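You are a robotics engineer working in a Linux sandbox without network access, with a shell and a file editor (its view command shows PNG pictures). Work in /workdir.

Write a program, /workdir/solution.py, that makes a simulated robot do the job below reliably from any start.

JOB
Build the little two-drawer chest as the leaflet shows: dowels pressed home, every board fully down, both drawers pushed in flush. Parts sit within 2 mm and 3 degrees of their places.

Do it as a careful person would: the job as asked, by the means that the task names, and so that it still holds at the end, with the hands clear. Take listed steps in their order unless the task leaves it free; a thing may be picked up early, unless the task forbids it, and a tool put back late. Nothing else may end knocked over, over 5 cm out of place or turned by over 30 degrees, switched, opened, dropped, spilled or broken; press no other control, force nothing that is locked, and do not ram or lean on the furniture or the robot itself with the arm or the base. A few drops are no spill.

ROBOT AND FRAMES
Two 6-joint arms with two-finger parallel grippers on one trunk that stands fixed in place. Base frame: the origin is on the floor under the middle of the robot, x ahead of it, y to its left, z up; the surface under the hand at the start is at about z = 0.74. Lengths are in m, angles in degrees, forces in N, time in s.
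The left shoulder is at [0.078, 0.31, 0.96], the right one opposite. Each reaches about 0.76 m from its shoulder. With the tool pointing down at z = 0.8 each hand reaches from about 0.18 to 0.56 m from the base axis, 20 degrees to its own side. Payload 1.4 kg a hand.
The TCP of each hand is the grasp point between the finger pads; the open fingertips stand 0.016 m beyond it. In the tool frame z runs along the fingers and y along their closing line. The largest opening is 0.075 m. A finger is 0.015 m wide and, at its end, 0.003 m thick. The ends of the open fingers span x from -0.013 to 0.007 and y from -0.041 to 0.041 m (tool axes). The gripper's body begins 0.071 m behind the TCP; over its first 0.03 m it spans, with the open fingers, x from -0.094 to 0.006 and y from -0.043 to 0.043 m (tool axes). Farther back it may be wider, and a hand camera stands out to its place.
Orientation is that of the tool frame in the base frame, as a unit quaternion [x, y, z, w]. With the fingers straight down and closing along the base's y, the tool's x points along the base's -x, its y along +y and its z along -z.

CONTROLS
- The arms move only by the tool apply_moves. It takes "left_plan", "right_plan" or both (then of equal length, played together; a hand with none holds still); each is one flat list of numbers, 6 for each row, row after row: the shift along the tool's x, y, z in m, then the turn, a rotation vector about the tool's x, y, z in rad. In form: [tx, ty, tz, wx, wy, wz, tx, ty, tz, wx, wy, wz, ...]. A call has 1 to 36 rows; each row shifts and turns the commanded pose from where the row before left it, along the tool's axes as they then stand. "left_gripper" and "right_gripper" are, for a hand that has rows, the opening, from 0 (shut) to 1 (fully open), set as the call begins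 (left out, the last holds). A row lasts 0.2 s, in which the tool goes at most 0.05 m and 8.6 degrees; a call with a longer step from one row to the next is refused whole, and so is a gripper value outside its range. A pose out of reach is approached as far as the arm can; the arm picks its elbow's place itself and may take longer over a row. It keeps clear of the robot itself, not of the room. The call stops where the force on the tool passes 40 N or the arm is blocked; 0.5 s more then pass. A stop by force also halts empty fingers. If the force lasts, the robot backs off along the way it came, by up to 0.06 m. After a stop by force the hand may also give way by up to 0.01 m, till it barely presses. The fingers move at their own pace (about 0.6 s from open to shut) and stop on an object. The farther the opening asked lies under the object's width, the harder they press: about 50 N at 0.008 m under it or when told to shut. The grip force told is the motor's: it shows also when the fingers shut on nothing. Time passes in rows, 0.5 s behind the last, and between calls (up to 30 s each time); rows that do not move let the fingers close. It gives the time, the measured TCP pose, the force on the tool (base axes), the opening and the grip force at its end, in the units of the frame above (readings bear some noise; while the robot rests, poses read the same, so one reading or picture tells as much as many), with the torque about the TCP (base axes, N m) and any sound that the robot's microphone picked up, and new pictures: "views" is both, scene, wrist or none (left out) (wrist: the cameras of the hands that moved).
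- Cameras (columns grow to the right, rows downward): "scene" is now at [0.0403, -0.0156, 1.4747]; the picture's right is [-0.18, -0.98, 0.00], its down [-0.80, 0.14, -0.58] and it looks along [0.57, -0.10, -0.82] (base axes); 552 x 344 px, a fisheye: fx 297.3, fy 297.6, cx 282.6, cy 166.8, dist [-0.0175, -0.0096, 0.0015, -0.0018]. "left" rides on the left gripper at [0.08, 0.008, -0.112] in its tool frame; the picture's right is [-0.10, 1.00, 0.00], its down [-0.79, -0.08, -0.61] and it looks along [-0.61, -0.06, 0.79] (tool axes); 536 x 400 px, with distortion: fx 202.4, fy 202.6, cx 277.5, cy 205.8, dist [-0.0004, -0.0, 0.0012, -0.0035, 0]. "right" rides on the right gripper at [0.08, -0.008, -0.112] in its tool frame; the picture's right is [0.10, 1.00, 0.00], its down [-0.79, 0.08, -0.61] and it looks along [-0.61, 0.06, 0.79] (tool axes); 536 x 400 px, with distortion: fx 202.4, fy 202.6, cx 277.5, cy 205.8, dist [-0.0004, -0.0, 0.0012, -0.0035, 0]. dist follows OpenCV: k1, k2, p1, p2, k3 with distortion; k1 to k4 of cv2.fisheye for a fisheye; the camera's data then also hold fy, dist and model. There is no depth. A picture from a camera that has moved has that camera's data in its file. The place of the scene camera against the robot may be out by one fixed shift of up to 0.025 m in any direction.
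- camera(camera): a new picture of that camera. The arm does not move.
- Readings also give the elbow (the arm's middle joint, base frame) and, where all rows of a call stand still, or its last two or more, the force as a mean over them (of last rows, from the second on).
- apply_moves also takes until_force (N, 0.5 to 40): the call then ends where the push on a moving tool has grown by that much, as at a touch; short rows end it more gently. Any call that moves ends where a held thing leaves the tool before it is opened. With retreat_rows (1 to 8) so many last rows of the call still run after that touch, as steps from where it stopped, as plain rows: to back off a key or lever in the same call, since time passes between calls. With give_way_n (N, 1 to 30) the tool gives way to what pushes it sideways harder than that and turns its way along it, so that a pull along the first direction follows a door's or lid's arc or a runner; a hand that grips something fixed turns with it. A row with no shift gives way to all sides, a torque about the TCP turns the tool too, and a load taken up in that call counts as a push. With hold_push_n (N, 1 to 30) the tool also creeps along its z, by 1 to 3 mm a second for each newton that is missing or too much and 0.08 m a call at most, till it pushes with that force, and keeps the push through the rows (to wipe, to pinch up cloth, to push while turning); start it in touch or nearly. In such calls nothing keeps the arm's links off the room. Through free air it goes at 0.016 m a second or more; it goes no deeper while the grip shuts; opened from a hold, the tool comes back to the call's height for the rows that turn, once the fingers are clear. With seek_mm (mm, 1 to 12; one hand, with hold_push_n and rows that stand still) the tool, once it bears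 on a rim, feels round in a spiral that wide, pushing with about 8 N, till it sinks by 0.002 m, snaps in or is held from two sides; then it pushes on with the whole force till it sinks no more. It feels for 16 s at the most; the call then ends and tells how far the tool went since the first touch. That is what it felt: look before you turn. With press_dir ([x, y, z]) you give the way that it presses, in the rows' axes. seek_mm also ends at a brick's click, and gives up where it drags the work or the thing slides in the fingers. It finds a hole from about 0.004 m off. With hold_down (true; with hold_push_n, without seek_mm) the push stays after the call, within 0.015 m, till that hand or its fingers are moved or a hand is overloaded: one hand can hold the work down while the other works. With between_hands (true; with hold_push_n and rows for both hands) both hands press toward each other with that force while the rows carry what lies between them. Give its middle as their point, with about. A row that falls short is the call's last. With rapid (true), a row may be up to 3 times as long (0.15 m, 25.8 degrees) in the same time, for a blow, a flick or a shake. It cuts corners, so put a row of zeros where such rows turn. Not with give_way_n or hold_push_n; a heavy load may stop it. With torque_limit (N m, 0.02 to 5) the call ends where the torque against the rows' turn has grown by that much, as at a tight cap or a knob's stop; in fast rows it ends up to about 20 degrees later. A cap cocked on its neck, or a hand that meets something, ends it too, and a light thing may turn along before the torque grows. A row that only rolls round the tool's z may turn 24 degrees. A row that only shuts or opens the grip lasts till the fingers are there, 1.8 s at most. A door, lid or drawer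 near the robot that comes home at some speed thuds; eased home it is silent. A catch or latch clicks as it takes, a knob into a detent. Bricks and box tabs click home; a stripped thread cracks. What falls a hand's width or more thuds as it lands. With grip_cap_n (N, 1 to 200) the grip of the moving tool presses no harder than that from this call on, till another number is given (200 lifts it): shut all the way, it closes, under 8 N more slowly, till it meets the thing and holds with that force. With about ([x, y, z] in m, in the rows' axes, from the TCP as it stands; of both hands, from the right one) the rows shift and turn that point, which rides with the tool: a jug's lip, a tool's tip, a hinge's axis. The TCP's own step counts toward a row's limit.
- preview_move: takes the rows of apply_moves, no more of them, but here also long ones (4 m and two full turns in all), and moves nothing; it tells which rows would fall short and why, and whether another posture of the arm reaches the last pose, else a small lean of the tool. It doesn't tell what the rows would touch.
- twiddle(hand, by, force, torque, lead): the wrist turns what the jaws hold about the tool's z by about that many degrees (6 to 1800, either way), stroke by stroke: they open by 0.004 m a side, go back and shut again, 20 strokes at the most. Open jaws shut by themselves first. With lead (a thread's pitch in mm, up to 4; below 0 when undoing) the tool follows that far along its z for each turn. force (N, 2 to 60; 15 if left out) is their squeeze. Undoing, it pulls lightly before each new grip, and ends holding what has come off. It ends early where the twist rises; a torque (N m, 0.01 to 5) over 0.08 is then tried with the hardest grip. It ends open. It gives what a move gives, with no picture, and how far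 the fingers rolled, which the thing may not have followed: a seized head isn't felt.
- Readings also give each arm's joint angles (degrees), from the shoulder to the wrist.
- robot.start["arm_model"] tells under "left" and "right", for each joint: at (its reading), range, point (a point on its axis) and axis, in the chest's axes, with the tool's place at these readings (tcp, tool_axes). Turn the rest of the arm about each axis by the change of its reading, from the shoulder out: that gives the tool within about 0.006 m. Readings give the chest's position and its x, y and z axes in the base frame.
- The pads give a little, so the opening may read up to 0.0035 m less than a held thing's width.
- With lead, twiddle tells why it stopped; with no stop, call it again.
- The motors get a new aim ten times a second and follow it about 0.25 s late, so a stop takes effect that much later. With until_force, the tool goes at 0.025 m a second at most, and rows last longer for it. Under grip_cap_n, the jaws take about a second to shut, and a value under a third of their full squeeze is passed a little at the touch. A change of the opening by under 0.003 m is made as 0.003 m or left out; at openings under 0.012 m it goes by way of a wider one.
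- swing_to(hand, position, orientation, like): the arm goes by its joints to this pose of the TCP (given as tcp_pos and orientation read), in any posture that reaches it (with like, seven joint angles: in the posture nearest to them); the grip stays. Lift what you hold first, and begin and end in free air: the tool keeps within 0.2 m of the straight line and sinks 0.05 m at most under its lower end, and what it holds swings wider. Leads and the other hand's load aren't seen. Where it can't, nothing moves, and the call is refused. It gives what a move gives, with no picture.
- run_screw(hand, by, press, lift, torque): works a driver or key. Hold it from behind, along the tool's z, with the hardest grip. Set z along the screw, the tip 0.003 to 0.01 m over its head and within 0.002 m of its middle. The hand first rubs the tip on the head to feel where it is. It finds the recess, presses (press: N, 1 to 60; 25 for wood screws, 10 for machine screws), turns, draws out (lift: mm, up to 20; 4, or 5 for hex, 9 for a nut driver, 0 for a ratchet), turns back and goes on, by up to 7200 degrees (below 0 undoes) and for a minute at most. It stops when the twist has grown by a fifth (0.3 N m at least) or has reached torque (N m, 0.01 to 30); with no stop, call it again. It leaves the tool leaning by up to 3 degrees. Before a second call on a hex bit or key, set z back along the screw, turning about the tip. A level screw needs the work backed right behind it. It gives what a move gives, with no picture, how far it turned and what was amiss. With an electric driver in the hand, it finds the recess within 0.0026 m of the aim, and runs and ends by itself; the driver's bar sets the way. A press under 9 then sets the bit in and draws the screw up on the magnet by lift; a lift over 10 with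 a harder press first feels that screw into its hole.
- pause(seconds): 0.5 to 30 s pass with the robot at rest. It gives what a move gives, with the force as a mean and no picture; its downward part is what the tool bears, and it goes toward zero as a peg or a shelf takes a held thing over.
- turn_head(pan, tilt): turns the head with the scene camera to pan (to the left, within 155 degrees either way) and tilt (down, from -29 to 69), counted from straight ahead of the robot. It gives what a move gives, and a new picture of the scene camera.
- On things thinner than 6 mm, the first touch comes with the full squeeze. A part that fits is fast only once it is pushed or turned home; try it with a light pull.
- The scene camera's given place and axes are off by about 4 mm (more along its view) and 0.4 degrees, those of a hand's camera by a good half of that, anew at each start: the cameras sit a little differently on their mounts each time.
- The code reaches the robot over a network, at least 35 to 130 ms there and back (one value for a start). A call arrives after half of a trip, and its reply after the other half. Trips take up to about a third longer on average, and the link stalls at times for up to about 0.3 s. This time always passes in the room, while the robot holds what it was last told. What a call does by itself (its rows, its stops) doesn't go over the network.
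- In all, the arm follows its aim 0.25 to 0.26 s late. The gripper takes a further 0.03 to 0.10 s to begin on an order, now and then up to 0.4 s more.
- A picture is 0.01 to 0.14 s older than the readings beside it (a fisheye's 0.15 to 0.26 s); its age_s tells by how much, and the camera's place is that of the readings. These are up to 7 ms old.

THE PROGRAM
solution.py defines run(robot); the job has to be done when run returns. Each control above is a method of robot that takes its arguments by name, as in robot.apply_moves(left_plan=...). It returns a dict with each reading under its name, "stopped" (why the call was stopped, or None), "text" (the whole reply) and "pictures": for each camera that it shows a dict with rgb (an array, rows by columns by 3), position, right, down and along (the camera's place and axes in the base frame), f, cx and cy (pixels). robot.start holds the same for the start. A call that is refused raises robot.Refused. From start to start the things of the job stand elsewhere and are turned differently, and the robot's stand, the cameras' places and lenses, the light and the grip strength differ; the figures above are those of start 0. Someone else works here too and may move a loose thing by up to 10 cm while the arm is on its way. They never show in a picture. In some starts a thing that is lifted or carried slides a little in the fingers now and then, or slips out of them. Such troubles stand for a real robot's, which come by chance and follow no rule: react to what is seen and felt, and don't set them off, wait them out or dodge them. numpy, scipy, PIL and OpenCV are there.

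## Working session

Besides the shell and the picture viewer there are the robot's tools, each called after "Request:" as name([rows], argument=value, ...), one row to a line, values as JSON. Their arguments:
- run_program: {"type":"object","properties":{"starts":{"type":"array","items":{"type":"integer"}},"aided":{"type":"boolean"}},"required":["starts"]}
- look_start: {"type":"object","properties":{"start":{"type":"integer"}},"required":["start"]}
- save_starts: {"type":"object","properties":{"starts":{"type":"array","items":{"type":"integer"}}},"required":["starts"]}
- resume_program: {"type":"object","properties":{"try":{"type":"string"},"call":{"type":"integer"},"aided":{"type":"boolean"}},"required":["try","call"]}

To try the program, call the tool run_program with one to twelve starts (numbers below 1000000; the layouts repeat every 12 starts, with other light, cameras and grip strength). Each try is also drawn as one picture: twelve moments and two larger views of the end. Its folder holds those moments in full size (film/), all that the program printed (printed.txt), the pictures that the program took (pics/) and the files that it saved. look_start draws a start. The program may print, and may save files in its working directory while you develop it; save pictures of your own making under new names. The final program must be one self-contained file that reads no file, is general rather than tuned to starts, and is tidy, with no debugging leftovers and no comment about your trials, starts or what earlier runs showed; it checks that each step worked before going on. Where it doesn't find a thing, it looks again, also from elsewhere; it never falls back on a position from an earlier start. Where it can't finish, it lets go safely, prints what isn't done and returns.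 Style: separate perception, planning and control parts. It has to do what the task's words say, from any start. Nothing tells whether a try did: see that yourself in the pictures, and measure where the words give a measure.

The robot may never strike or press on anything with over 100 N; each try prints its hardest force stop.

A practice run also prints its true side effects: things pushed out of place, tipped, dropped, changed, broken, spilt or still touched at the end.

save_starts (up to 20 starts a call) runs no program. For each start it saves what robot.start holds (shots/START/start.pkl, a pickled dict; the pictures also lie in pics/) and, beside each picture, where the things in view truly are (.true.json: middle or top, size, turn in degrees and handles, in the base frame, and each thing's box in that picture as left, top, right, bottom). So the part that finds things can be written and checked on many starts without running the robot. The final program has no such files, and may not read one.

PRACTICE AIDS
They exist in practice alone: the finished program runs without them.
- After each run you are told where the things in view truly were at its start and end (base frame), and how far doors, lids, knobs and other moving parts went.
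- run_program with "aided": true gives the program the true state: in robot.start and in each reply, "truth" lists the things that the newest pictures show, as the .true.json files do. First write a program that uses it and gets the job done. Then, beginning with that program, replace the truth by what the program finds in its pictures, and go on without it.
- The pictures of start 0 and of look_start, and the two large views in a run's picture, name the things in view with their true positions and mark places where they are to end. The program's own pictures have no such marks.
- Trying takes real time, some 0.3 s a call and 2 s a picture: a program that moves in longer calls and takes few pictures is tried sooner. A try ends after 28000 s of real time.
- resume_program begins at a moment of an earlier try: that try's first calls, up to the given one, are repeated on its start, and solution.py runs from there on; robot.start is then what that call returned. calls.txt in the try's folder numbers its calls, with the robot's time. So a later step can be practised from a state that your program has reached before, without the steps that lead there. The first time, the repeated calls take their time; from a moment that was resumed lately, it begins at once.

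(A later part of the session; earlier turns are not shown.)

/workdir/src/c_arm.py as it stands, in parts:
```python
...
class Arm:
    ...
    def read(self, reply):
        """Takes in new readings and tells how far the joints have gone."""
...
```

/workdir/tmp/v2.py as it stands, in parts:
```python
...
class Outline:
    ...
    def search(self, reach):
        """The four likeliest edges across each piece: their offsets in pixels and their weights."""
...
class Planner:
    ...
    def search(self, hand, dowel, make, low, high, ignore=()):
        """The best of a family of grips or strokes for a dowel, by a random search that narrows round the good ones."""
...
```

View /workdir/runs/043_start184/film.png

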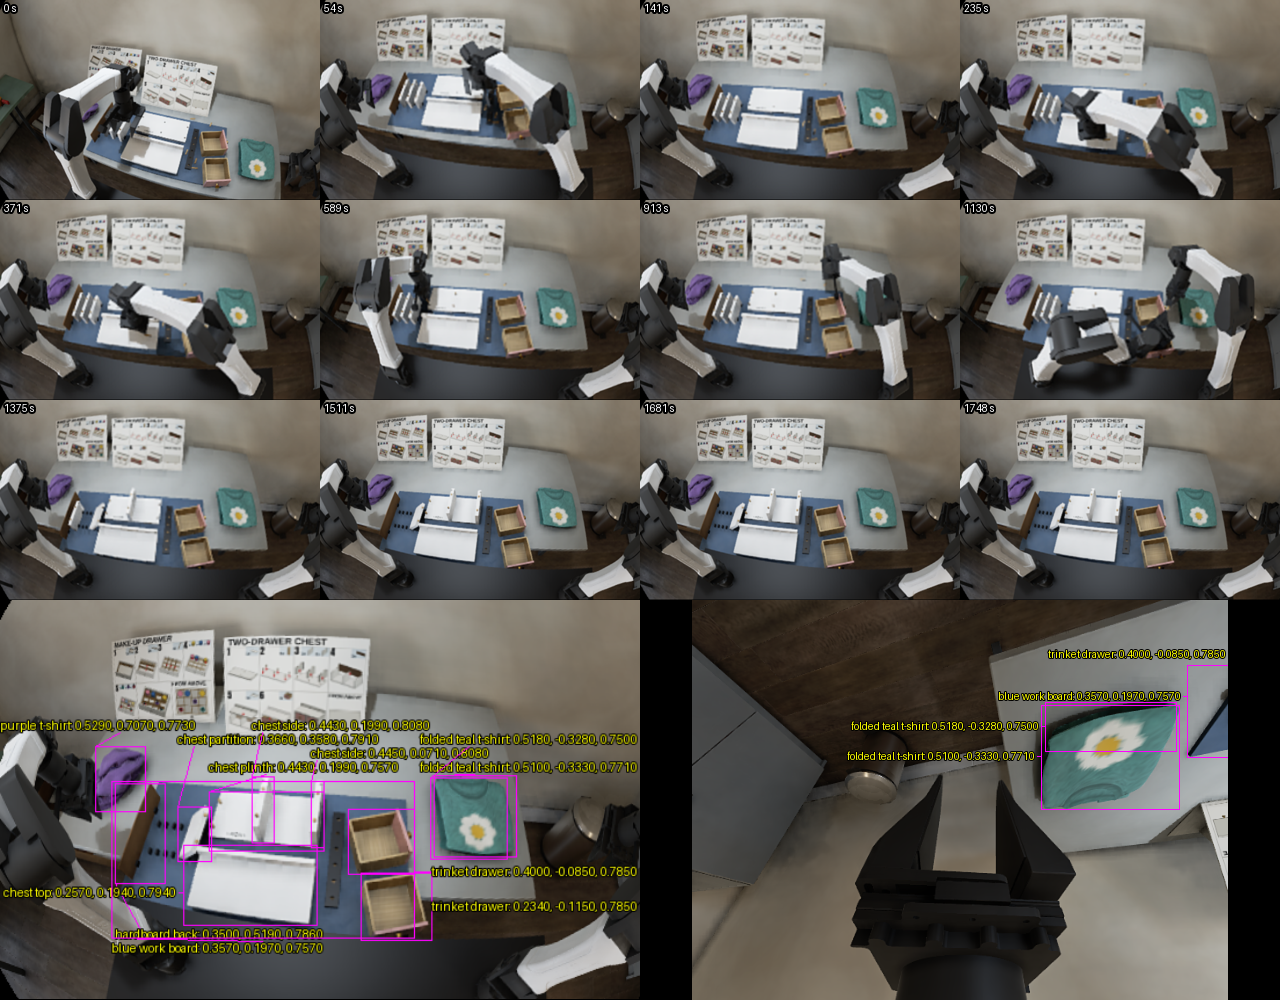

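View /workdir/runs/043_start185/film.png

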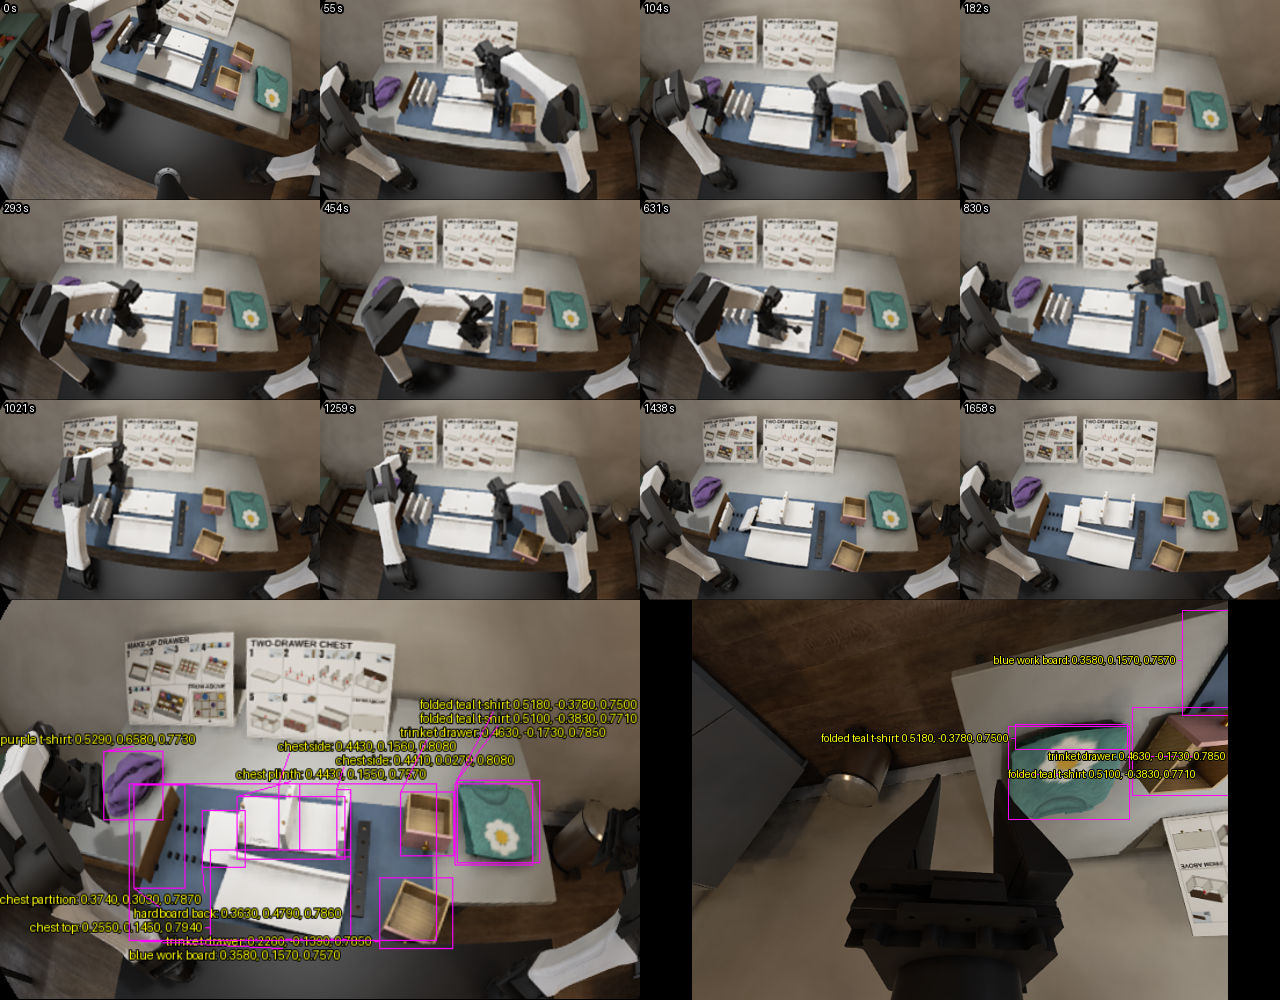

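View /workdir/runs/043_start174/film.png

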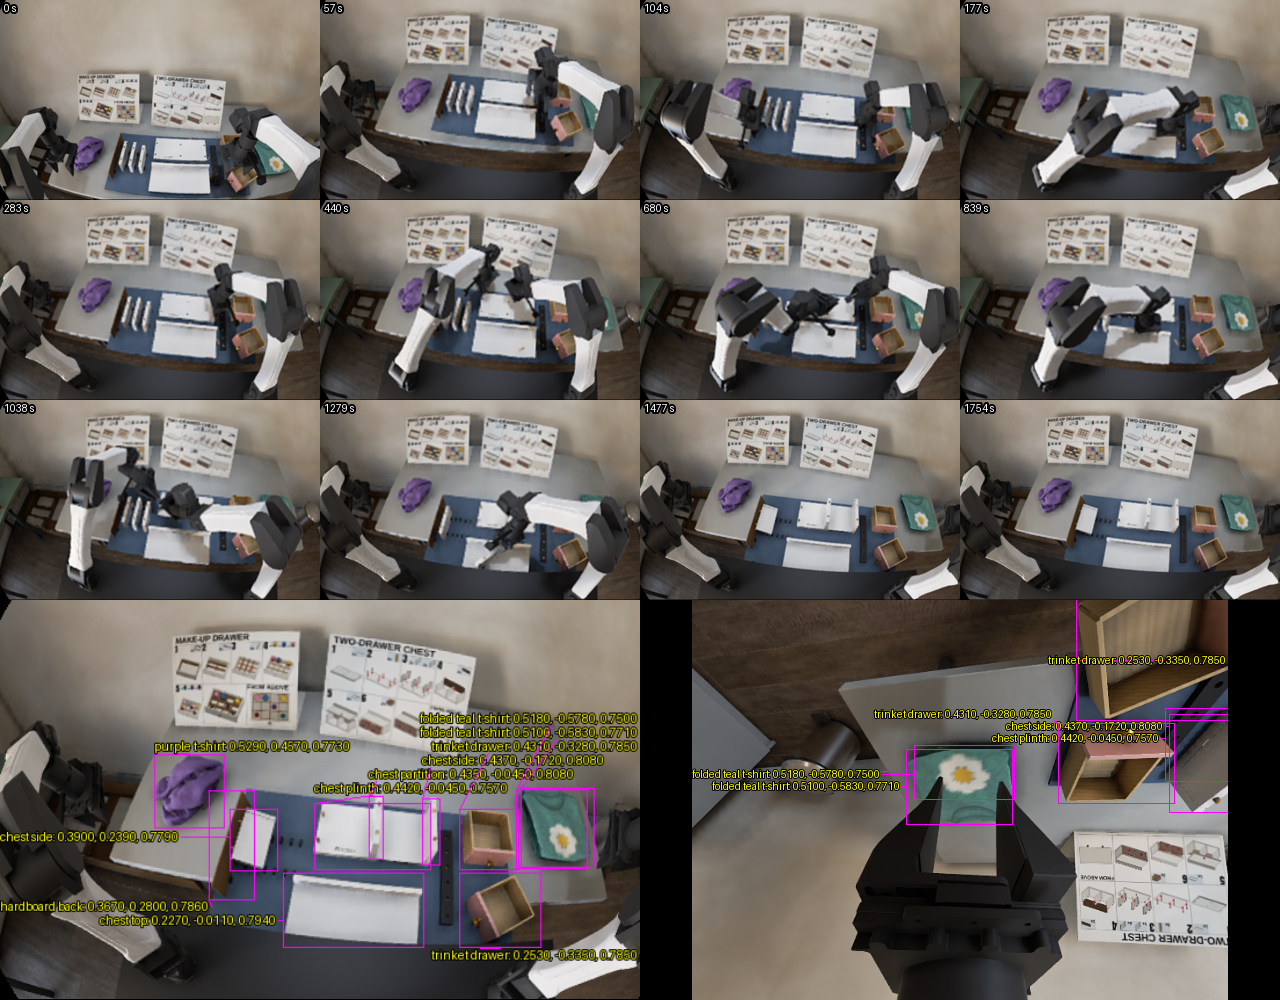

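```bash
cd /workdir; cat src/n_drawers.py; cat src/d_vision.py
```

```text
# ======================================================================================
# The job: the drawers
# ======================================================================================

CHEST_FRONT, BAY_Y, BAY_HALF = -0.0675, 0.06375, 0.0557
DRAWER_REAR = (0.1165, 0, 0.03)
DRAWER_EDGES = np.array([[0, side * BAY_HALF, 0.045] for side in (-1, 1)])
IN_BAY = spread(3, 0.8, 0.2, 0.1, 0.1, 0.7)


def flush(bay):
    return pose((CHEST_FRONT, bay, PLINTH_TOP * MM))


class Drawers:
    """Slides the drawers into the chest and pushes them flush."""

    def __init__(self, bench):
        self.bench, self.survey, self.rig, self.world, self.plan = bench, bench.survey, bench.rig, bench.world, bench.plan
        self.chest, self.empty, self.bay, self.pushes = self.world.chest, [-BAY_Y, BAY_Y], None, 0

    def way_in(self, bay):
        """A drawer's places, in the chest's frame, on its way over the rail in front and into a bay.

        It goes in askew, with one corner first, and steps aside until that meets the wall; then the other corner is clear.
        Each row has, in millimetres and degrees: the rear's depth and sidestep, the skew, the front's height and the dip.
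        """
        rail, side = (RAILS[1] * MM - self.chest.pose[0, 3] - CHEST_FRONT + DRAWER_REAR[0]) / MM, np.sign(bay)
        way = [(-11, -3, 5, 30.3, 2.5), (-0.5, -3, 5, 30.3, 2.5), (-0.5, 4.5, 5, 30.3, 2.5), (12, 2, 4.5, 30.3, 2.5),
               (30, 0, 0.5, 29.5, 2.5), (rail + 11, 0, 0, 28, 2.5), (rail + 19, 0, 0, 18.5, 0.5), (85, 0, 0, 17.5, 0)]
        return np.array([pose((CHEST_FRONT + depth * MM, bay + side * aside * MM, z * MM), rot_z(-side * skew * DEG))
                         @ pose((-DRAWER_REAR[0], 0, 0), rot_y(dip * DEG)) for depth, aside, skew, z, dip in way])

    def advance(self):
        """Does the next thing toward one more drawer in its bay."""
        drawers = [drawer for drawer in self.world.drawers if not drawer.home]
        drawer = next((drawer for drawer in drawers if drawer.hand or drawer.base), None)
        if drawer is None:
            self.take_next(drawers)
        elif drawer.hand:
            self.slide_in(drawer)
        else:
            self.close(drawer)

    def take_next(self, drawers):
        if not drawers:
            self.survey.relocate()
            raise Trouble('a drawer is missing')
        goals = {bay: self.chest.pose @ self.way_in(bay)[[0, -1]] for bay in self.empty}

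        def worth(pair):
            drawer, bay = pair
            direct = self.plan.either(FRONT_GRIPS, [drawer.pose, *goals[bay]], [drawer]).score
            return max(direct, self.plan.either(DRAWER_GRIPS, [drawer.pose], [drawer]).score / 3 - 5)

        drawer, self.bay = max(itertools.product(drawers, self.empty), key=worth)
        self.bench.fetch(drawer, FRONT_GRIPS, goals[self.bay], DRAWER_GRIPS, drawer_places(0.03, np.arange(-90, 91, 30) * DEG))

    def depth(self, drawer):
        return (inverse(self.chest.pose) @ drawer.pose)[0, 3]

    def lead(self, drawer, place):
        """Moves a held drawer toward a place, and tells how far it stays behind."""
        self.rig.glide(drawer.hand, self.chest.pose @ place @ inverse(drawer.grip), 0.004, point=apply(drawer.grip, DRAWER_REAR))
        return place[0, 3] - self.depth(drawer)

    def back_out(self, drawer, way):
        """Takes a held drawer back along its way in, if it is on that way."""
        if np.linalg.norm((inverse(self.chest.pose) @ drawer.pose - flush(self.bay))[1:3, 3]) < 0.025:
            for place in [*way[::-1], shifted(way[0], (-0.015, 0, 0))]:
                if place[0, 3] < self.depth(drawer) - 0.002:
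                    self.lead(drawer, place)
            self.chest.stir(1.5)

    def slide_in(self, drawer):
        hand, chest, way = drawer.hand, self.chest, self.way_in(self.bay)
        self.back_out(drawer, way)
        self.bench.bring(drawer, chest.pose @ shifted(way[0], (-0.008, 0, 0.02)))
        self.survey.watch(drawer, chest.pose @ way[[0, -1]])
        self.bench.hover(drawer, chest, way[0], DRAWER_REAR, chest.pose[:3, 0], 0.001, 0.6 * DEG)
        self.rig.park(other(hand))
        for index, place in enumerate(way[1:]):
            if not any(self.lead(drawer, place) < lag for lag in (0.003, 0.005, 0.008)[:2 + (index > 2)]):
                raise Trouble('the drawer has caught on its way in')
        self.rig.relax(hand)
        self.rig.release(hand, self.rig.arms[hand].width + 0.008)
        drawer.base, drawer.pose = chest, chest.pose @ pose((self.depth(drawer), self.bay, PLINTH_TOP * MM))
        drawer.doubt(IN_BAY)
        self.rig.rise(hand, 0.045)
        self.rig.look(hand)

    def close(self, drawer):
        """Measures how far a drawer stands out of its bay, and pushes it unless it is flush."""
        if not any(self.survey.inspect(drawer) for _ in range(3)):
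            drawer.base, drawer.lost = None, True
            raise Trouble('the drawer does not show in its bay')
        proud = CHEST_FRONT - apply(inverse(self.chest.pose) @ drawer.pose, DRAWER_EDGES)[:, 0]
        if proud.mean() > (0.0009 if self.pushes < 2 else 0.0014):
            self.pushes += 1
            self.push(drawer, proud)
        elif proud.mean() < -0.0012:
            self.pull(drawer)
        else:
            self.pushes = 0
            self.empty.remove(self.bay)
            self.chest.join(drawer, flush(self.bay))

    def push(self, drawer, proud):
        """Pushes on the drawer's edge that stands out most, until the fingers meet the board beside it."""
        chest, out = self.chest, proud.max()
        places = [chest.pose @ pose((-gap, 0, 0)) for gap in (0.008, out + 0.01)]
        choices = [self.plan.either(front_touches(point), places, [drawer]) for point in apply(flush(self.bay), DRAWER_EDGES)]
        choice = choices[np.argmax([choice.score for choice in choices] + 2000 * proud)]
        if not choice:
            raise Trouble('no hand can push the drawer')
        hand, ahead = choice.hand, chest.pose[:3, 0]
        self.rig.go(hand, chest.pose @ shifted(choice.tool, (-out - 0.015, 0, 0.01)), 0.0)
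        self.bench.line_up(hand, lambda: chest.pose @ choice.tool, out + 0.008, way=-ahead, within=0.0012)
        tool = chest.pose @ choice.tool
        if out > 0.008:
            self.rig.glide(hand, shifted(tool, -0.005 * ahead), 0.004)
            self.rig.settle(hand, shifted(tool, -0.004 * ahead), within=0.0012, tries=2, way=ahead)
        self.rig.glide(hand, tool, 0.002, force=3 * ahead)
        self.rig.relax(hand)
        self.rig.glide(hand, shifted(tool, (-0.025, 0, 0.02)))
        drawer.pose = chest.pose @ flush(self.bay)
        drawer.doubt(IN_BAY)
        chest.stir(1)

    def pull(self, drawer):
        """Draws a drawer that has gone in too far out again by its knob."""
        choice = self.plan.either(KNOB_GRIPS, [drawer.pose, shifted(drawer.pose, (-0.012, 0, 0))], [drawer])
        if not choice:
            raise Trouble('no hand can pull the drawer')
        hand, back = choice.hand, -0.012 * self.chest.pose[:3, 0]
        self.rig.go(hand, raised(drawer.pose @ choice.tool, 0.035), choice.opening)
        self.bench.line_up(hand, lambda: drawer.pose @ choice.tool, 0.02, within=0.0012)
        self.rig.glide(hand, drawer.pose @ choice.tool)
        self.bench.grip(hand, choice.width)
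        self.rig.glide(hand, shifted(drawer.pose @ choice.tool, back), 0.003)
        self.rig.relax(hand)
        self.rig.release(hand, choice.opening)
        drawer.pose = shifted(drawer.pose, back)
        drawer.doubt(IN_BAY)
        self.rig.rise(hand, 0.035)


# ======================================================================================
# Perception: pictures, outlines of the parts in them, and fits of poses to the outlines
# ======================================================================================

# Usual log brightness and log red/blue ratio of each material; unknown for OTHER.
TINT = np.array([[np.nan, np.nan], [0, 0.05], [-0.8, -0.45], [-0.4, 0.6], [-0.4, 0.3],
                 [-1.6, 0.05], [-1.2, 0.65], [-0.15, 0.0]])
BOX_EDGES = [(axis, a, b) for axis in range(3) for a in (0, 1) for b in (0, 1)]


class Picture:
    """One picture, its lens, and the camera's pose in the board frame."""

    def __init__(self, data, hand=None):
        self.hand = hand
        self.rgb = data['rgb'].astype(np.float32)
        self.size = np.array(self.rgb.shape[1::-1])
        self.focal = np.array([data['f'], data.get('fy', data['f'])])
        self.centre = np.array([data['cx'], data['cy']])
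        self.dist = np.r_[data.get('dist', ()), np.zeros(5)][:5]
        self.fisheye = data.get('model') == 'fisheye'
        u, _, v = np.linalg.svd(np.array([data['right'], data['down'], data['along']]).T)
        self.given = pose(data['position'], u @ v)
        self.pose = self.given
        self.cov = self.solids = self.free = self.outline = self.counts = None
        self.blockers, self.sound = [], False

    def bend(self, xy):
        r2 = np.sum(xy * xy, axis=-1, keepdims=True)
        if self.fisheye:
            r = np.sqrt(r2) + 1e-12
            angle = np.arctan(r)
            return xy * angle * np.polyval(np.r_[self.dist[3::-1], 1], angle ** 2) / r
        k1, k2, p1, p2, k3 = self.dist
        p = np.array([p2, p1])
        return xy * (1 + r2 * (k1 + r2 * (k2 + r2 * k3)) + 2 * (xy @ p)[..., None]) + p * r2

    def project(self, points):
        """Pixels and depths of points of the board frame."""
        local = (points - self.pose[:3, 3]) @ self.pose[:3, :3]
        depth = local[..., 2]
        xy = np.clip(local[..., :2] / np.maximum(depth, 1e-4)[..., None], -8, 8)
        return self.bend(xy) * self.focal + self.centre, depth

    def rays(self, pixels):
        """Directions through pixels, scaled to unit depth."""
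        bent = (np.asarray(pixels, float) - self.centre) / self.focal
        if self.fisheye:
            r = np.linalg.norm(bent, axis=-1, keepdims=True) + 1e-12
            angle = r
            for _ in range(4):
                angle = r / np.polyval(np.r_[self.dist[3::-1], 1], angle ** 2)
            xy = bent * np.tan(np.minimum(angle, 1.5)) / r
        else:
            xy = bent
            for _ in range(3):
                xy = xy + bent - self.bend(xy)
        return np.concatenate([xy, np.ones_like(xy[..., :1])], axis=-1) @ self.pose[:3, :3].T

    def on_level(self, pixels, z):
        rays = self.rays(pixels)
        return self.pose[:3, 3] + rays * ((z - self.pose[2, 3]) / rays[..., 2:])

    def inside(self, pixels, margin=2):
        return np.all((pixels > margin) & (pixels < self.size - 1 - margin), axis=-1)

    def sample(self, pixels, image=None):
        image = self.rgb if image is None else image
        flat = pixels.reshape(-1, pixels.shape[-2], 2).astype(np.float32)
        values = cv2.remap(image, flat, None, cv2.INTER_LINEAR, borderMode=cv2.BORDER_REPLICATE)
        return values.reshape(pixels.shape[:-1] + image.shape[2:])


class Solids:
    """The boxes of some parts as they stand, for rays and distances."""

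    def __init__(self, parts, bulk=True):
        rows = [(part, lo, hi, colour) for part in parts for lo, hi, colour in part.boxes + part.bulk * bulk]
        self.parts = [row[0] for row in rows]
        self.axes = np.array([part.pose[:3, :3] for part in self.parts]).reshape(-1, 3, 3)
        self.middle = np.array([apply(part.pose, (lo + hi) / 2) for part, lo, hi, _ in rows]).reshape(-1, 3)
        self.half = np.array([(hi - lo) / 2 for _, lo, hi, _ in rows]).reshape(-1, 3)
        self.colour = np.array([row[3] for row in rows] + [OTHER])

    def cast(self, origin, rays):
        """For each ray the depth of the first hit, the box (-1 for none) and its face."""
        shape = rays.shape[:-1]
        rays = rays.reshape(-1, 3).astype(np.float32)
        start = np.einsum('bji,bj->bi', self.axes, origin - self.middle)
        enters, leave = [], np.inf
        for axis in range(3):
            slope = 1 / (rays @ self.axes[:, :, axis].T.astype(np.float32) + np.float32(1e-9))
            middle = -start[:, axis].astype(np.float32) * slope
            reach = self.half[:, axis].astype(np.float32) * np.abs(slope)
            enters.append(middle - reach)
            leave = np.minimum(leave, middle + reach)
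        enter = np.maximum(np.maximum(enters[0], enters[1]), enters[2])
        enter[(enter > leave) | (enter < 0.02)] = np.inf
        box = enter.argmin(axis=1)
        row = np.arange(len(box))
        depth = enter[row, box]
        face = np.argmax([e[row, box] for e in enters], axis=0)
        none = np.isinf(depth)
        return depth.reshape(shape), np.where(none, -1, box).reshape(shape), np.where(none, 0, face).reshape(shape)

    def distance(self, points, far=0.04, steep=1.0):
        """Signed distance of each point from the nearest box, up to a limit; heights count steep times."""
        flat = points.reshape(-1, 3).astype(np.float32)
        order = np.argsort(flat[:, 1])
        x, y, z = ordered = np.ascontiguousarray(flat[order].T)
        least = np.full(len(flat), far, np.float32)
        reach = np.einsum('bij,bj->bi', np.abs(self.axes), self.half) + far
        low, high = self.middle - reach, self.middle + reach
        for b in np.flatnonzero(np.all((high > ordered.min(axis=1)) & (low < ordered.max(axis=1)), axis=1)):
            i, j = np.searchsorted(y, np.float32([low[b, 1], high[b, 1]]))
            near = i + np.flatnonzero((z[i:j] < high[b, 2]) & (x[i:j] > low[b, 0]) & (x[i:j] < high[b, 0]))
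            beyond = np.abs(self.axes[b].T @ (ordered[:, near] - self.middle[b][:, None])) - self.half[b][:, None]
            beyond[np.abs(self.axes[b, 2]).argmax()] *= steep
            outside = np.sqrt(np.square(np.maximum(beyond, 0)).sum(axis=0))
            least[near] = np.minimum(least[near], outside + np.minimum(beyond.max(axis=0), 0))
        result = np.empty_like(least)
        result[order] = least
        return result.reshape(points.shape[:-1])


def box_pieces(picture, part):
    """Short pieces (from, to) of the box edges of a part that face the camera."""
    eye = apply(inverse(part.pose), picture.pose[:3, 3])
    lines = []
    for lo, hi, _ in part.boxes:
        ends = (lo, hi)
        facing = (eye < lo, eye > hi)
        for axis, a, b in BOX_EDGES:
            i, j = (axis + 1) % 3, (axis + 2) % 3
            if facing[a][i] or facing[b][j]:
                line = np.array([lo, hi])
                line[:, i], line[:, j] = ends[a][i], ends[b][j]
                lines.append(line)
    if not lines:
        return np.zeros((0, 2, 3))
    lines = apply(part.pose, np.array(lines))
    share = np.linspace(0, 1, 41)
    pixels, depth = picture.project(lines[:, :1] + share[:, None] * (lines[:, 1:] - lines[:, :1]))
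    seen = picture.inside(pixels, -10) & (depth > 0.02)
    lengths = np.linalg.norm(np.diff(pixels, axis=1), axis=2) * (seen[:, 1:] & seen[:, :-1])
    pieces = [np.zeros((0, 2, 3))]
    for line, run in zip(lines, np.c_[np.zeros(len(lines)), np.cumsum(lengths, axis=1)]):
        if run[-1] > 7:
            cuts = np.interp(np.linspace(1.5, run[-1] - 1.5, int(run[-1] / 16) + 2), run, share)
            points = line[0] + cuts[:, None] * (line[1] - line[0])
            pieces.append(np.stack([points[:-1], points[1:]], axis=1))
    return np.concatenate(pieces)


def round_pieces(picture, points):
    """Short pieces of the outline of a convex round piece, with its inside on their left."""
    pixels, depth = picture.project(points)
    if depth.min() < 0.02 or not picture.inside(pixels).any():
        return np.zeros((0, 2, 3))
    hull = cv2.convexHull(pixels.astype(np.float32), clockwise=True, returnPoints=False)[:, 0]
    hull = np.r_[hull, hull[0]]
    run = np.r_[0, np.cumsum(np.linalg.norm(np.diff(pixels[hull], axis=0), axis=1))]
    if run[-1] < 11:
        return np.zeros((0, 2, 3))
    middles = np.linspace(0, run[-1], max(6, int(run[-1] / 4)), endpoint=False)
    at = (middles[:, None] + [-0.8, 0.8]) % run[-1]
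    return np.stack([np.interp(at, run, points[hull, axis]) for axis in range(3)], axis=-1)


class Outline:
    """The pieces of outline that a picture should show of some parts."""

    def __init__(self, picture, parts, solids):
        pieces, owner, colour = [np.zeros((0, 2, 3))], [], []
        for index, part in enumerate(parts):
            if part.edges:
                groups = [(round_pieces(picture, apply(part.pose, points)), c) for points, c in part.rounds]
                for found, c in groups + [(box_pieces(picture, part), -1)]:
                    pieces.append(found)
                    owner += [index] * len(found)
                    colour += [c] * len(found)
        pieces, owner, colour = np.concatenate(pieces), np.array(owner, int), np.array(colour, int)
        pixels, depth = picture.project(pieces)
        along = unit(pixels[:, 1] - pixels[:, 0] + 1e-9)
        normal = np.c_[-along[:, 1], along[:, 0]]
        across = pixels[:, :, None] + np.array([-2.6, -0.8, 0.8, 2.6])[:, None] * normal[:, None, None]
        hit, box, face = solids.cast(picture.pose[:3, 3], picture.rays(across))
        label, seen = box * 3 + face, solids.colour[box]
        is_round = colour >= 0
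        hidden = hit < (depth * 0.96 - 0.002)[:, :, None]
        grazing = picture.focal[0] * 0.06
        near = np.abs(hit - depth[:, :, None]) < depth[:, :, None] / grazing
        index_of = {id(part): index for index, part in enumerate(parts)}
        own = np.array([index_of.get(id(part), -1) for part in solids.parts] + [-1])[box] == owner[:, None, None]
        step = (label[:, :, 1] != label[:, :, 2]) & np.any((own & near)[:, :, 1:3], axis=2)
        flush = (face[:, :, 1] == face[:, :, 2]) & (seen[:, :, 1] == seen[:, :, 2]) & np.all(near[:, :, 1:3], axis=2)
        step &= ~(flush & np.all(own[:, :, 1:3], axis=2))
        contrast = seen[:, :, 1] != seen[:, :, 2]
        alone = (label[:, :, 0] == label[:, :, 1]) & (label[:, :, 2] == label[:, :, 3])
        plain = (seen[:, :, 0] == seen[:, :, 1]) & (seen[:, :, 2] == seen[:, :, 3])
        good_box = np.all(step & (alone | (contrast & plain)), axis=1) & np.all(seen[:, 0] == seen[:, 1], axis=1)
        covered = hit < (depth - 0.0006 - depth / picture.focal[0])[:, :, None]
        sunk = np.any(covered[:, :, 1], axis=1) & (colour != BLACK)
        good_round = ~sunk & ~np.any(hidden[:, :, :2] | (hidden & ~own)[:, :, 2:], axis=(1, 2))
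        keep = np.where(is_round, good_round, good_box) & np.all(picture.inside(pixels, 4), axis=1)
        sides = np.c_[np.where(is_round, colour, seen[:, 0, 1]), seen[:, 0, 2]]

        self.picture, self.owner, self.sides = picture, owner[keep], sides[keep]
        self.pixels, self.normal, self.points = pixels[keep], normal[keep], pieces[keep].mean(axis=1)
        self.noise = np.where(is_round, 0.5, np.where(np.all(alone & contrast, axis=1), 0.3, 0.55))[keep]
        moved = picture.project(self.points[:, None] + np.vstack([np.zeros(3), 1e-4 * np.eye(3)]))[0]
        self.slope = np.einsum('nij,nj->ni', moved[:, 1:] - moved[:, :1], self.normal) / 1e-4
        self.trust = np.zeros(len(self.owner))

    def search(self, reach):
        """The four likeliest edges across each piece: their offsets in pixels and their weights."""
        if len(self.owner) == 0:
            return np.zeros((0, 4)), np.zeros((0, 4))
        steps = np.arange(-reach - 2, reach + 2.1, 0.5)
        share = np.linspace(0, 1, 7)[:, None]
        line = self.pixels[:, :1] + share * (self.pixels[:, 1:] - self.pixels[:, :1])
        profile = self.picture.sample(line[:, :, None] + steps[:, None] * self.normal[:, None, None]).mean(axis=1)
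        change = profile[:, 3:] + profile[:, 2:-1] - profile[:, 1:-2] - profile[:, :-3]
        strength = np.sqrt(np.square(change).mean(axis=2)) / 2
        before, middle, after = strength[:, :-2], strength[:, 1:-1], strength[:, 2:]
        fine = 0.25 * (after - before) / np.maximum(2 * middle - before - after, 1e-3)
        offsets = (steps[2:-3] + 0.25) + np.clip(fine, -0.25, 0.25)
        logs = np.log(profile + 12)
        jump = logs[:, :-5] - logs[:, 5:]
        light, tint = jump.mean(axis=2), jump[..., 0] - jump[..., 2]
        expected = TINT[self.sides[:, 0]] - TINT[self.sides[:, 1]]
        misfit = np.square((light - expected[:, :1]) / 0.6) + np.square((tint - 0.8 * expected[:, 1:]) / 0.28)
        match = np.where(np.isnan(misfit), 0.4, 0.04 + np.exp(-0.5 * np.nan_to_num(misfit)))
        weights = np.where((middle >= before) & (middle > after), match * middle ** 2 / (middle ** 2 + 36), 0)
        best = np.argsort(-weights * (1 - 0.3 * np.abs(offsets) / reach), axis=1)[:, :4]
        return np.take_along_axis(offsets, best, 1), np.take_along_axis(weights, best, 1)

    def jacobian(self, T):
        """Pixels that each piece moves for a step of a frame T that carries it."""
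        return np.c_[self.slope @ T[:3, :3], np.cross(self.points - T[:3, 3], self.slope) @ T[:3, :3]]


def agreement(offsets, weights, moved, width):
    """Weight of each found edge when the pieces have moved so far."""
    return weights * np.exp(-0.5 * np.square((offsets - moved[..., None]) / width))


def solve_offsets(J, offsets, weights, noise, mean, cov, widths, starts):
    """The robust step that lays the pieces on their edges, and its information matrix."""
    prior = np.linalg.inv(cov)
    trials = [np.zeros(len(mean))]
    if starts:
        draws = np.random.default_rng(0).standard_normal((starts, len(mean))) @ np.linalg.cholesky(cov).T + mean
        scores = agreement(offsets, weights, draws @ J.T, widths[0]).max(axis=2).sum(axis=1)
        trials += list(draws[np.argsort(-scores)[:5]])
    best = None
    rows = np.arange(len(J))
    for step in trials:
        for width in widths:
            for _ in range(2):
                support = agreement(offsets, weights, J @ step, width)
                choice = support.argmax(axis=1)
                trust = support[rows, choice] / (support.sum(axis=1) + 0.12)
                scale = trust / (noise ** 2 + max(width - 0.7, 0) ** 2)
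                information = J.T @ (J * scale[:, None])
                step = np.linalg.solve(information + prior, J.T @ (scale * offsets[rows, choice]) + prior @ mean)
        score = 3 * trust.sum() - 0.5 * (step - mean) @ prior @ (step - mean)
        if best is None or score > best[0]:
            best = score, step, information, trust
    return best[1:]


def fit(pictures, parts, free=(), blockers=()):
    """Adjusts the pictures' cameras and the free parts to the edges; all need a covariance.

    A held part rides on the camera of its hand, another on its base.  Returns for each part
    the number of pieces of outline that were looked for and the number found.
    """
    blocks = list(pictures) + list(free)
    cameras = {picture.hand: picture for picture in pictures}
    carrier = {id(part): cameras.get(part.hand) if part.hand else part.base for part in list(parts) + list(blockers)}
    size = 6 * len(blocks)
    cov = np.zeros((size, size))
    for i, block in enumerate(blocks):
        cov[6 * i:6 * i + 6, 6 * i:6 * i + 6] = block.cov
    total = np.zeros(size)
    reach = None
    for _ in range(4):
        solids = Solids(list(parts) + list(blockers), bulk=False)
        outlines = [Outline(picture, parts, solids) for picture in pictures]
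        J = np.zeros((sum(len(o.owner) for o in outlines), size))
        first = 0
        for outline in outlines:
            rows = slice(first, first + len(outline.owner))
            first = rows.stop
            for i, block in enumerate(blocks):
                rides = np.array([part is block or carrier[id(part)] is block for part in parts], float)
                sign = rides[outline.owner] - (block is outline.picture)
                J[rows, 6 * i:6 * i + 6] = sign[:, None] * outline.jacobian(block.pose)
        owner = np.concatenate([o.owner for o in outlines])
        if len(J) == 0:
            trust, information = np.zeros(0), 0
            break
        if reach is None:
            doubts = np.sqrt(np.sum(J @ cov * J, axis=1))
            doubt = max(np.percentile(doubts[owner == i], 80) for i in np.unique(owner))
            reach = int(np.clip(2.5 * doubt + 2, 4, 36))
        offsets, weights = map(np.concatenate, zip(*(outline.search(reach) for outline in outlines)))
        noise = np.concatenate([outline.noise for outline in outlines])
        widths = np.geomspace(np.clip(reach / 4, 1.2, 4), 0.7, 3 if reach <= 4 else 5)
        starts = 0 if reach <= 5 else min(25 * reach, 600)
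        step, information, trust = solve_offsets(J, offsets, weights, noise, -total, cov, widths, starts)
        total += step
        for i, block in enumerate(blocks):
            before, block.pose = block.pose, block.pose @ step_pose(step[6 * i:6 * i + 6])
            for part in list(parts) + list(blockers):
                if carrier[id(part)] is block:
                    part.pose = block.pose @ inverse(before) @ part.pose
        moved = np.abs(J @ step).max()
        if moved < 0.7 and reach <= 6:
            break
        reach = 4 if moved < 8 else 6
    after = np.linalg.inv(information + np.linalg.inv(cov))
    for i, block in enumerate(blocks):
        block.cov = after[6 * i:6 * i + 6, 6 * i:6 * i + 6]
    first = 0
    for outline in outlines:
        outline.trust = trust[first:first + len(outline.owner)]
        outline.picture.outline = outline
        first += len(outline.owner)
    return {part: (int(np.sum(owner == i)), int(np.sum(trust[owner == i] > 0.4))) for i, part in enumerate(parts)}


def refine(pictures, parts, free, blockers):
    """Fits, but keeps only what the edges bear out.  Returns the parts that were found."""
    before = {part: (part.pose, part.cov) for part in free}
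    for part in free:
        part.stir(0.1)
    counts = fit(pictures, parts, free, blockers)
    seen = [part for part, (looked, found) in counts.items() if found >= max(6, 0.5 * looked)]
    for picture in pictures:
        found = (picture.outline.trust > 0.4) & np.array([part in seen for part in parts])[picture.outline.owner]
        picture.sound, picture.counts = found.sum() >= max(6, 0.36 * len(found)), counts
    for part in free:
        if part not in seen:
            part.pose, part.cov = before[part]
    return seen


def seek(pictures, part, others):
    """A clearly better pose, somewhat further afield, for a part whose outline was hardly found; or None."""
    looked, found = pictures[0].counts[part]
    if part.boxes and looked >= 14 and found < 0.68 * looked:
        for size in (3,) if part.base else (3, 9):
            twin = part.at(part.pose)
            twin.stir(size)
            wanted, got = fit(list(map(copy.copy, pictures)), [twin], [twin], list(map(copy.copy, others)))[twin]
            if got > max(0.58 * wanted, 1.15 * found + 4):
                return twin.pose
    return None


def observe(pictures, parts, blockers):
    """Refines the cameras and all parts but the first; does so anew if one of them has strayed."""
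    before = [(thing, thing.pose, thing.cov) for thing in pictures + parts + blockers]
    seen = refine(pictures, parts, parts[1:], blockers)
    places = {part: seek(pictures, part, [rest for rest in parts if rest is not part] + blockers) for part in parts[1:]}
    strays = {part: place for part, place in places.items() if place is not None}
    if strays:
        for thing, place, cov in before:
            thing.pose, thing.cov = strays.get(thing, place), cov
        for part in strays:
            part.stir(1)
        seen = refine(pictures, parts, parts[1:], blockers)
    for part, (looked, found) in pictures[0].counts.items():
        missing = looked >= 25 and found < 0.3 * looked and all(picture.sound for picture in pictures)
        part.lost = bool(part.boxes) and part not in seen and (part.lost or missing)
    return seen


def foresee(picture, part, base, blockers):
    """How uncertain the corners of a part would be against a base, going by one picture that is yet to be taken."""
    outline = Outline(picture, [part, base], Solids([part, base, *blockers], bulk=False))
    noise = np.hypot(outline.noise, 0.3 * MM * np.linalg.norm(outline.slope, axis=1))
    J = outline.jacobian(part.pose) / (noise * np.where(outline.sides[:, 0] == outline.sides[:, 1], 2, 1))[:, None]
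    prior = np.linalg.inv(part.play + spread(1.5, 1.5, 1.5, 0.5, 0.5, 0.5) * (1 if part.hand else 0.2))
    cov = sum(np.linalg.inv(J[outline.owner == i].T @ J[outline.owner == i] + prior) for i in (0, 1))
    levers = np.array([np.c_[np.eye(3), np.cross(np.eye(3), corner).T] for corner in part.shell(1.0)])
    return np.sqrt(np.einsum('nij,jk,nik->n', levers, cov, levers).mean())
```

```bash
cd /workdir; cat > /tmp/slips.py <<'E'
import glob,re
for f in sorted(glob.glob('/workdir/runs/0[2-4]*/log.txt')):
    L=open(f).read().split('\n'); last=''
    for i,l in enumerate(L):
        if re.search(r'== (take|pick|hand_over|pass_on|set_down|lay_out|insert)',l): last=l
        if 'TROUBLE' in l and ('left the tool' in l or 'slipped' in l):
            nxt=[x for x in L[i:i+60] if re.search(r'== (take|recognise)',x)][:2]
            print(f[14:-8],l[:60].replace('TROUBLE stopped in ',''),'|',re.sub(r'\(\[.*','',last)[:40])
            if 'take' in last:
                for x in nxt: print('       ',x[:170])
E
python3 /tmp/slips.py; sed -n 1,80p src/c_arm.py
```

```text
025_start68 [372 782s] row 6 (right hand): the held t | [367 771s] == lay_out ('right', [0.8, 0.
029_start84 [671 1301s] row 5 (left hand): the held t | [669 1293s] == pass_on back right -4.2 [
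029_start88 [571 1165s] row 6 (left hand): the held t | [562 1152s] == take right side 
        [579 1179s] == take right side ([-7.6, 226.3, 14.7], [0.5, 0.0, 1.1]) ([1.1, 232.1, 42.0], -1.0, 0) left -0.3 [-9.3, 0.0, 70.7] [ 0.21  0.   -0.98]
        [611 1245s] == take left side ([-0.0, 279.6, 0.2], [-0.1, -0.2, -0.1]) ([1.7, 278.1, 42.0], 0.0, 0) left -0.2 [-9.3, 0.0, 70.7] [ 0.21  0.   -0.98]
030_start100 [604 1253s] row 19 (left hand): the held  | [603 1248s] == hand_over ('left', [2.0, 
030_start107 [670 1315s] row 6 (left hand): the held t | [662 1300s] == take left side 
        [681 1343s] == take left side ([0.9, 279.6, 0.4], [-0.1, -0.1, 0.1]) ([1.0, 279.0, 42.0], 0.0, 0) left -0.2 [-9.3, 0.0, 70.7] [ 0.21  0.   -0.98]
        [706 1397s] == take back ([0.2, 322.5, 0.3], [-0.2, 0.2, 0.3]) ([1.0, 322.0, 37.0], 90.0, 0) left -1.8 [-65.8, 0.0, 70.7] [ 0.21  0.   -0.98]
030_start97 [112 253s] row 6 (left hand): the held th | [111 250s] == lay_out ('left', [-3.7, -0
030_start97 [393 794s] row 6 (left hand): the held th | [392 792s] == insert ('left', [-0.5, 0.2
034_start114 [493 1008s] row 9 (right hand): the held  | [492 1005s] == lay_out ('right', [-5.3, 
036_start117 [571 1127s] row 1 (left hand): the held t | [560 1112s] == take partition 
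        [581 1154s] == take partition ([2.4, 184.9, 0.5], [-0.0, 0.0, -0.5]) ([-4.0, 184.0, 42.0], -1.0, 0) left -0.2 [-9.3, 0.0, 70.7] [ 0.21  0.   -0.98]
        [620 1234s] == take right side ([0.2, 232.2, 0.3], [-0.0, -0.1, -0.1]) ([1.0, 232.0, 42.0], 0.0, 0) left -0.2 [-9.3, 0.0, 70.7] [ 0.21  0.   -0.98]
037_start128 [323 662s] row 1 (right hand): the held t | [322 661s] == lay_out ('right', [-1.2, 0
037_start130 [588 1206s] row 5 (left hand): the held t | [586 1198s] == set_down right side 
037_start136 [76 195s] row 9 (left hand): the held thi | [75 192s] == lay_out ('left', [5.1, -0.1
038_start127 [156 308s] row 1 (left hand): the held th | [99 202s] == lay_out ('left', [-8.4, 0.0
038_start127 [436 753s] row 1 (left hand): the held th | [173 335s] == lay_out ('left', [3.6, 0.3
038_start127 [568 975s] row 1 (left hand): the held th | [457 785s] == lay_out ('left', [-3.3, 0.
039_start127 [196 337s] row 1 (left hand): the held th | [80 176s] == lay_out ('left', [3.0, 0.1,
039_start129 [178 326s] row 1 (left hand): the held th | [154 282s] == lay_out ('right', [-8.6, -
039_start129 [446 774s] row 1 (left hand): the held th | [359 627s] == lay_out ('left', [7.0, 0.0
039_start129 [491 839s] row 2 (left hand): the held th | [359 627s] == lay_out ('left', [7.0, 0.0
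039_start129 [819 1337s] row 2 (left hand): the held t | [672 1128s] == lay_out ('left', [9.5, 0.
039_start129 [1311 2090s] row 1 (left hand): the held  | [1291 2056s] == lay_out ('left', [5.7, -
040_start138 [262 533s] row 9 (left hand): the held th | [261 530s] == hand_over ('left', [12.1, 
040_start138 [696 1388s] row 6 (right hand): the held  | [685 1364s] == take right side 
        [708 1418s] == take right side ([-102.4, 94.3, 40.1], [0.0, -0.0, 44.9]) ([-102.3, 93.5, 82.0], 45.0, 0) right -0.7 [-6.0, 0.0, 71.0] [ 0.  0. -1.]
        [737 1480s] == take left side ([-0.0, 279.7, 0.3], [-0.0, -0.1, 0.2]) ([0.3, 278.2, 42.0], 0.0, 0) left -0.2 [-9.3, 0.0, 70.7] [ 0.21  0.   -0.98]
040_start139 [629 1261s] row 6 (left hand): the held t | [619 1247s] == take left side 
        [640 1285s] == take left side ([-0.4, 279.7, 0.5], [0.1, -0.0, -0.1]) ([-1.0, 279.0, 42.0], 0.0, 0) left -0.2 [-9.3, 0.0, 70.7] [ 0.21  0.   -0.98]
        [665 1325s] == take back ([-0.1, 323.1, 0.1], [-0.1, 0.3, -0.1]) ([0.0, 322.0, 37.0], 90.0, 0) left -1.3 [-30.5, 0.0, 70.0] [ 0.34  0.   -0.94]
040_start148 [311 630s] row 6 (left hand): the held th | [298 602s] == pick [-28.8, -153.7, 4.1] 
040_start148 [751 1512s] row 6 (left hand): the held t | [740 1496s] == take partition 
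        [762 1538s] == take partition ([-1.5, 185.1, 0.3], [0.0, -0.2, 0.5]) ([-9.8, 185.2, 42.0], 1.0, 0) left -0.2 [-9.3, 0.0, 70.7] [ 0.21  0.   -0.98]
        [789 1596s] == take right side ([0.2, 232.1, 0.2], [-0.0, -0.2, -0.1]) ([-1.0, 232.1, 42.0], 0.0, 0) left -0.2 [-9.3, 0.0, 70.7] [ 0.21  0.   -0.98]
040_start149 [671 1359s] row 6 (left hand): the held t | [662 1345s] == take left side 
        [683 1385s] == take left side ([1.8, 279.3, 0.3], [0.1, -0.2, -0.5]) ([1.1, 279.1, 42.0], 0.0, 0) left -0.2 [-9.3, 0.0, 70.7] [ 0.21  0.   -0.98]
        [721 1458s] == take back ([0.2, 323.0, -0.4], [-0.1, 0.0, 0.0]) ([-0.6, 322.0, 37.0], 90.0, 0) left -1.9 [28.3, 0.0, 70.7] [-0.21  0.   -0.98]
042_start171 [131 274s] row 7 (right hand): the held t | [124 258s] == pick [-89.0, 57.3, 43.9] [
042_start171 [579 1144s] row 6 (left hand): the held t | [570 1131s] == take right side 
        [591 1170s] == take right side ([-1.2, 232.6, 0.1], [-0.1, -0.2, 0.0]) ([-1.0, 232.0, 42.0], 0.0, 0) left -1.0 [-13.5, 0.0, 69.1] [ 0.47  0.   -0.88]
        [638 1253s] == take left side ([0.3, 279.4, 0.1], [-0.1, -0.2, 0.1]) ([0.0, 279.0, 42.0], 0.0, 0) left -0.2 [-9.3, 0.0, 70.7] [ 0.21  0.   -0.98]


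# ======================================================================================
# The arms: kinematics in the robot's base frame, and the shape of a hand
# ======================================================================================

SHOULDER = {'left': np.array([0.06, 0.3, 0.96]), 'right': np.array([0.06, -0.3, 0.96])}
SHOULDER_OUT, UPPER_ARM, FOREARM, FOREARM_BEND, WRIST = 0.0191, 0.264, 0.2531, 0.2398, 0.0748
TOOL = np.array([0.0441, 0, 0.1654])
JOINT_LOW = np.array([-120, -60, 36, -81, -80, -110]) * DEG
JOINT_HIGH = np.array([120, 105, 165, 81, 80, 110]) * DEG
STIFFNESS = np.array([350, 350, 350, 20, 20, 20.0])
STICKING = np.array([0.06, 0.28, 0.1, 0.45, 0.4, 0.38]) * DEG
FULL_OPENING = 0.075
TIP = 0.016
HAND_LINE, ARM_GAP = np.linspace(-TOOL, [-0.044, 0, -0.04], 6), 0.13


def chain(q, hand):
    """The joints' places and axes, and the tool's pose."""
    R1 = rot_z(q[0])
    R2, R3, R4 = R1 @ rot_y(q[1]), R1 @ rot_y(q[1] + q[2] - FOREARM_BEND), R1 @ rot_y(q[1] + q[2] + q[3])
    R6 = R4 @ rot_x(q[4]) @ rot_z(q[5])
    shoulder = SHOULDER[hand] + SHOULDER_OUT * R1[:, 0]
    elbow = shoulder + UPPER_ARM * R2[:, 2]
    wrist = elbow + FOREARM * R3[:, 2]
    hub = wrist + WRIST * R4[:, 2]
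    places = np.array([SHOULDER[hand], shoulder, elbow, wrist, hub, hub])
    axes = np.array([R1[:, 2], R1[:, 1], R1[:, 1], R1[:, 1], R4[:, 0], R6[:, 2]])
    return places, axes, pose(hub + R6 @ TOOL, R6)


def forward(q, hand):
    return chain(q, hand)[2]


def jacobian(q, hand, point=(0, 0, 0)):
    """Shift and turn (base axes) of a point of the tool for a turn of each joint."""
    places, axes, tool = chain(q, hand)
    return np.vstack([np.cross(axes, apply(tool, point) - places).T, axes.T])


def backward(T, hand):
    """Joint angles for one or many tool poses; NaN beyond the arm's length."""
    R = T[..., :3, :3]
    hub = T[..., :3, 3] - R @ TOOL - SHOULDER[hand]
    q0 = np.arctan2(hub[..., 1], hub[..., 0])
    c, s = np.cos(q0)[..., None], np.sin(q0)[..., None]
    ahead, aside = c * R[..., 0, :] + s * R[..., 1, :], c * R[..., 1, :] - s * R[..., 0, :]
    pitch = np.arctan2(ahead[..., 2], R[..., 2, 2]) % (2 * np.pi)
    out = np.hypot(hub[..., 0], hub[..., 1]) - SHOULDER_OUT - WRIST * np.sin(pitch)
    up = hub[..., 2] - WRIST * np.cos(pitch)
    cosine = (out ** 2 + up ** 2 - UPPER_ARM ** 2 - FOREARM ** 2) / (2 * UPPER_ARM * FOREARM)
    bend = np.where(np.abs(cosine) < 1, np.arccos(np.clip(cosine, -1, 1)), np.nan)
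    q1 = np.arctan2(out, up) - np.arctan2(FOREARM * np.sin(bend), UPPER_ARM + FOREARM * np.cos(bend))
    q2 = bend + FOREARM_BEND
    return np.stack([q0, q1, q2, pitch - q1 - q2, -np.arcsin(np.clip(aside[..., 2], -1, 1)),
                     np.arctan2(aside[..., 0], aside[..., 1])], axis=-1)


def read_joints(reply, hand):
    """Joint angles that agree best with the rounded readings of joints, elbow and tool."""
    angles = reply[hand + '_joint angles']
    side = -1 if hand == 'left' else 1
    q = np.array([side * angles[0], angles[1], angles[3], angles[4], side * (angles[5] - 90), side * angles[6]]) * DEG
    places, axes, tool = chain(q, hand)
    elbow = np.cross(axes, places[2] - places).T * [1, 1, 0, 0, 0, 0]
    turn = Rotation.from_quat(reply[hand + '_orientation']).as_matrix() @ tool[:3, :3].T
    J = np.vstack([np.eye(6), jacobian(q, hand), elbow[:2]])
    gap = np.r_[np.zeros(6), reply[hand + '_tcp_pos'] - tool[:3, 3], rotvec(turn), (reply[hand + '_elbow'] - places[2])[:2]]
    weight = 1 / np.r_[[0.04 * DEG] * 6, [0.06 * MM] * 3, [0.05 * DEG] * 3, [0.12 * MM] * 2]
    return q + np.linalg.lstsq(J * weight[:, None], gap * weight, rcond=None)[0]


def joint_room(q):
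    """How far the nearest joint is from its limit; negative if beyond it or out of reach."""
    return np.nan_to_num(np.minimum(q - JOINT_LOW, JOINT_HIGH - q), nan=-1.0).min(axis=-1)


def skeleton(q, hand):
```

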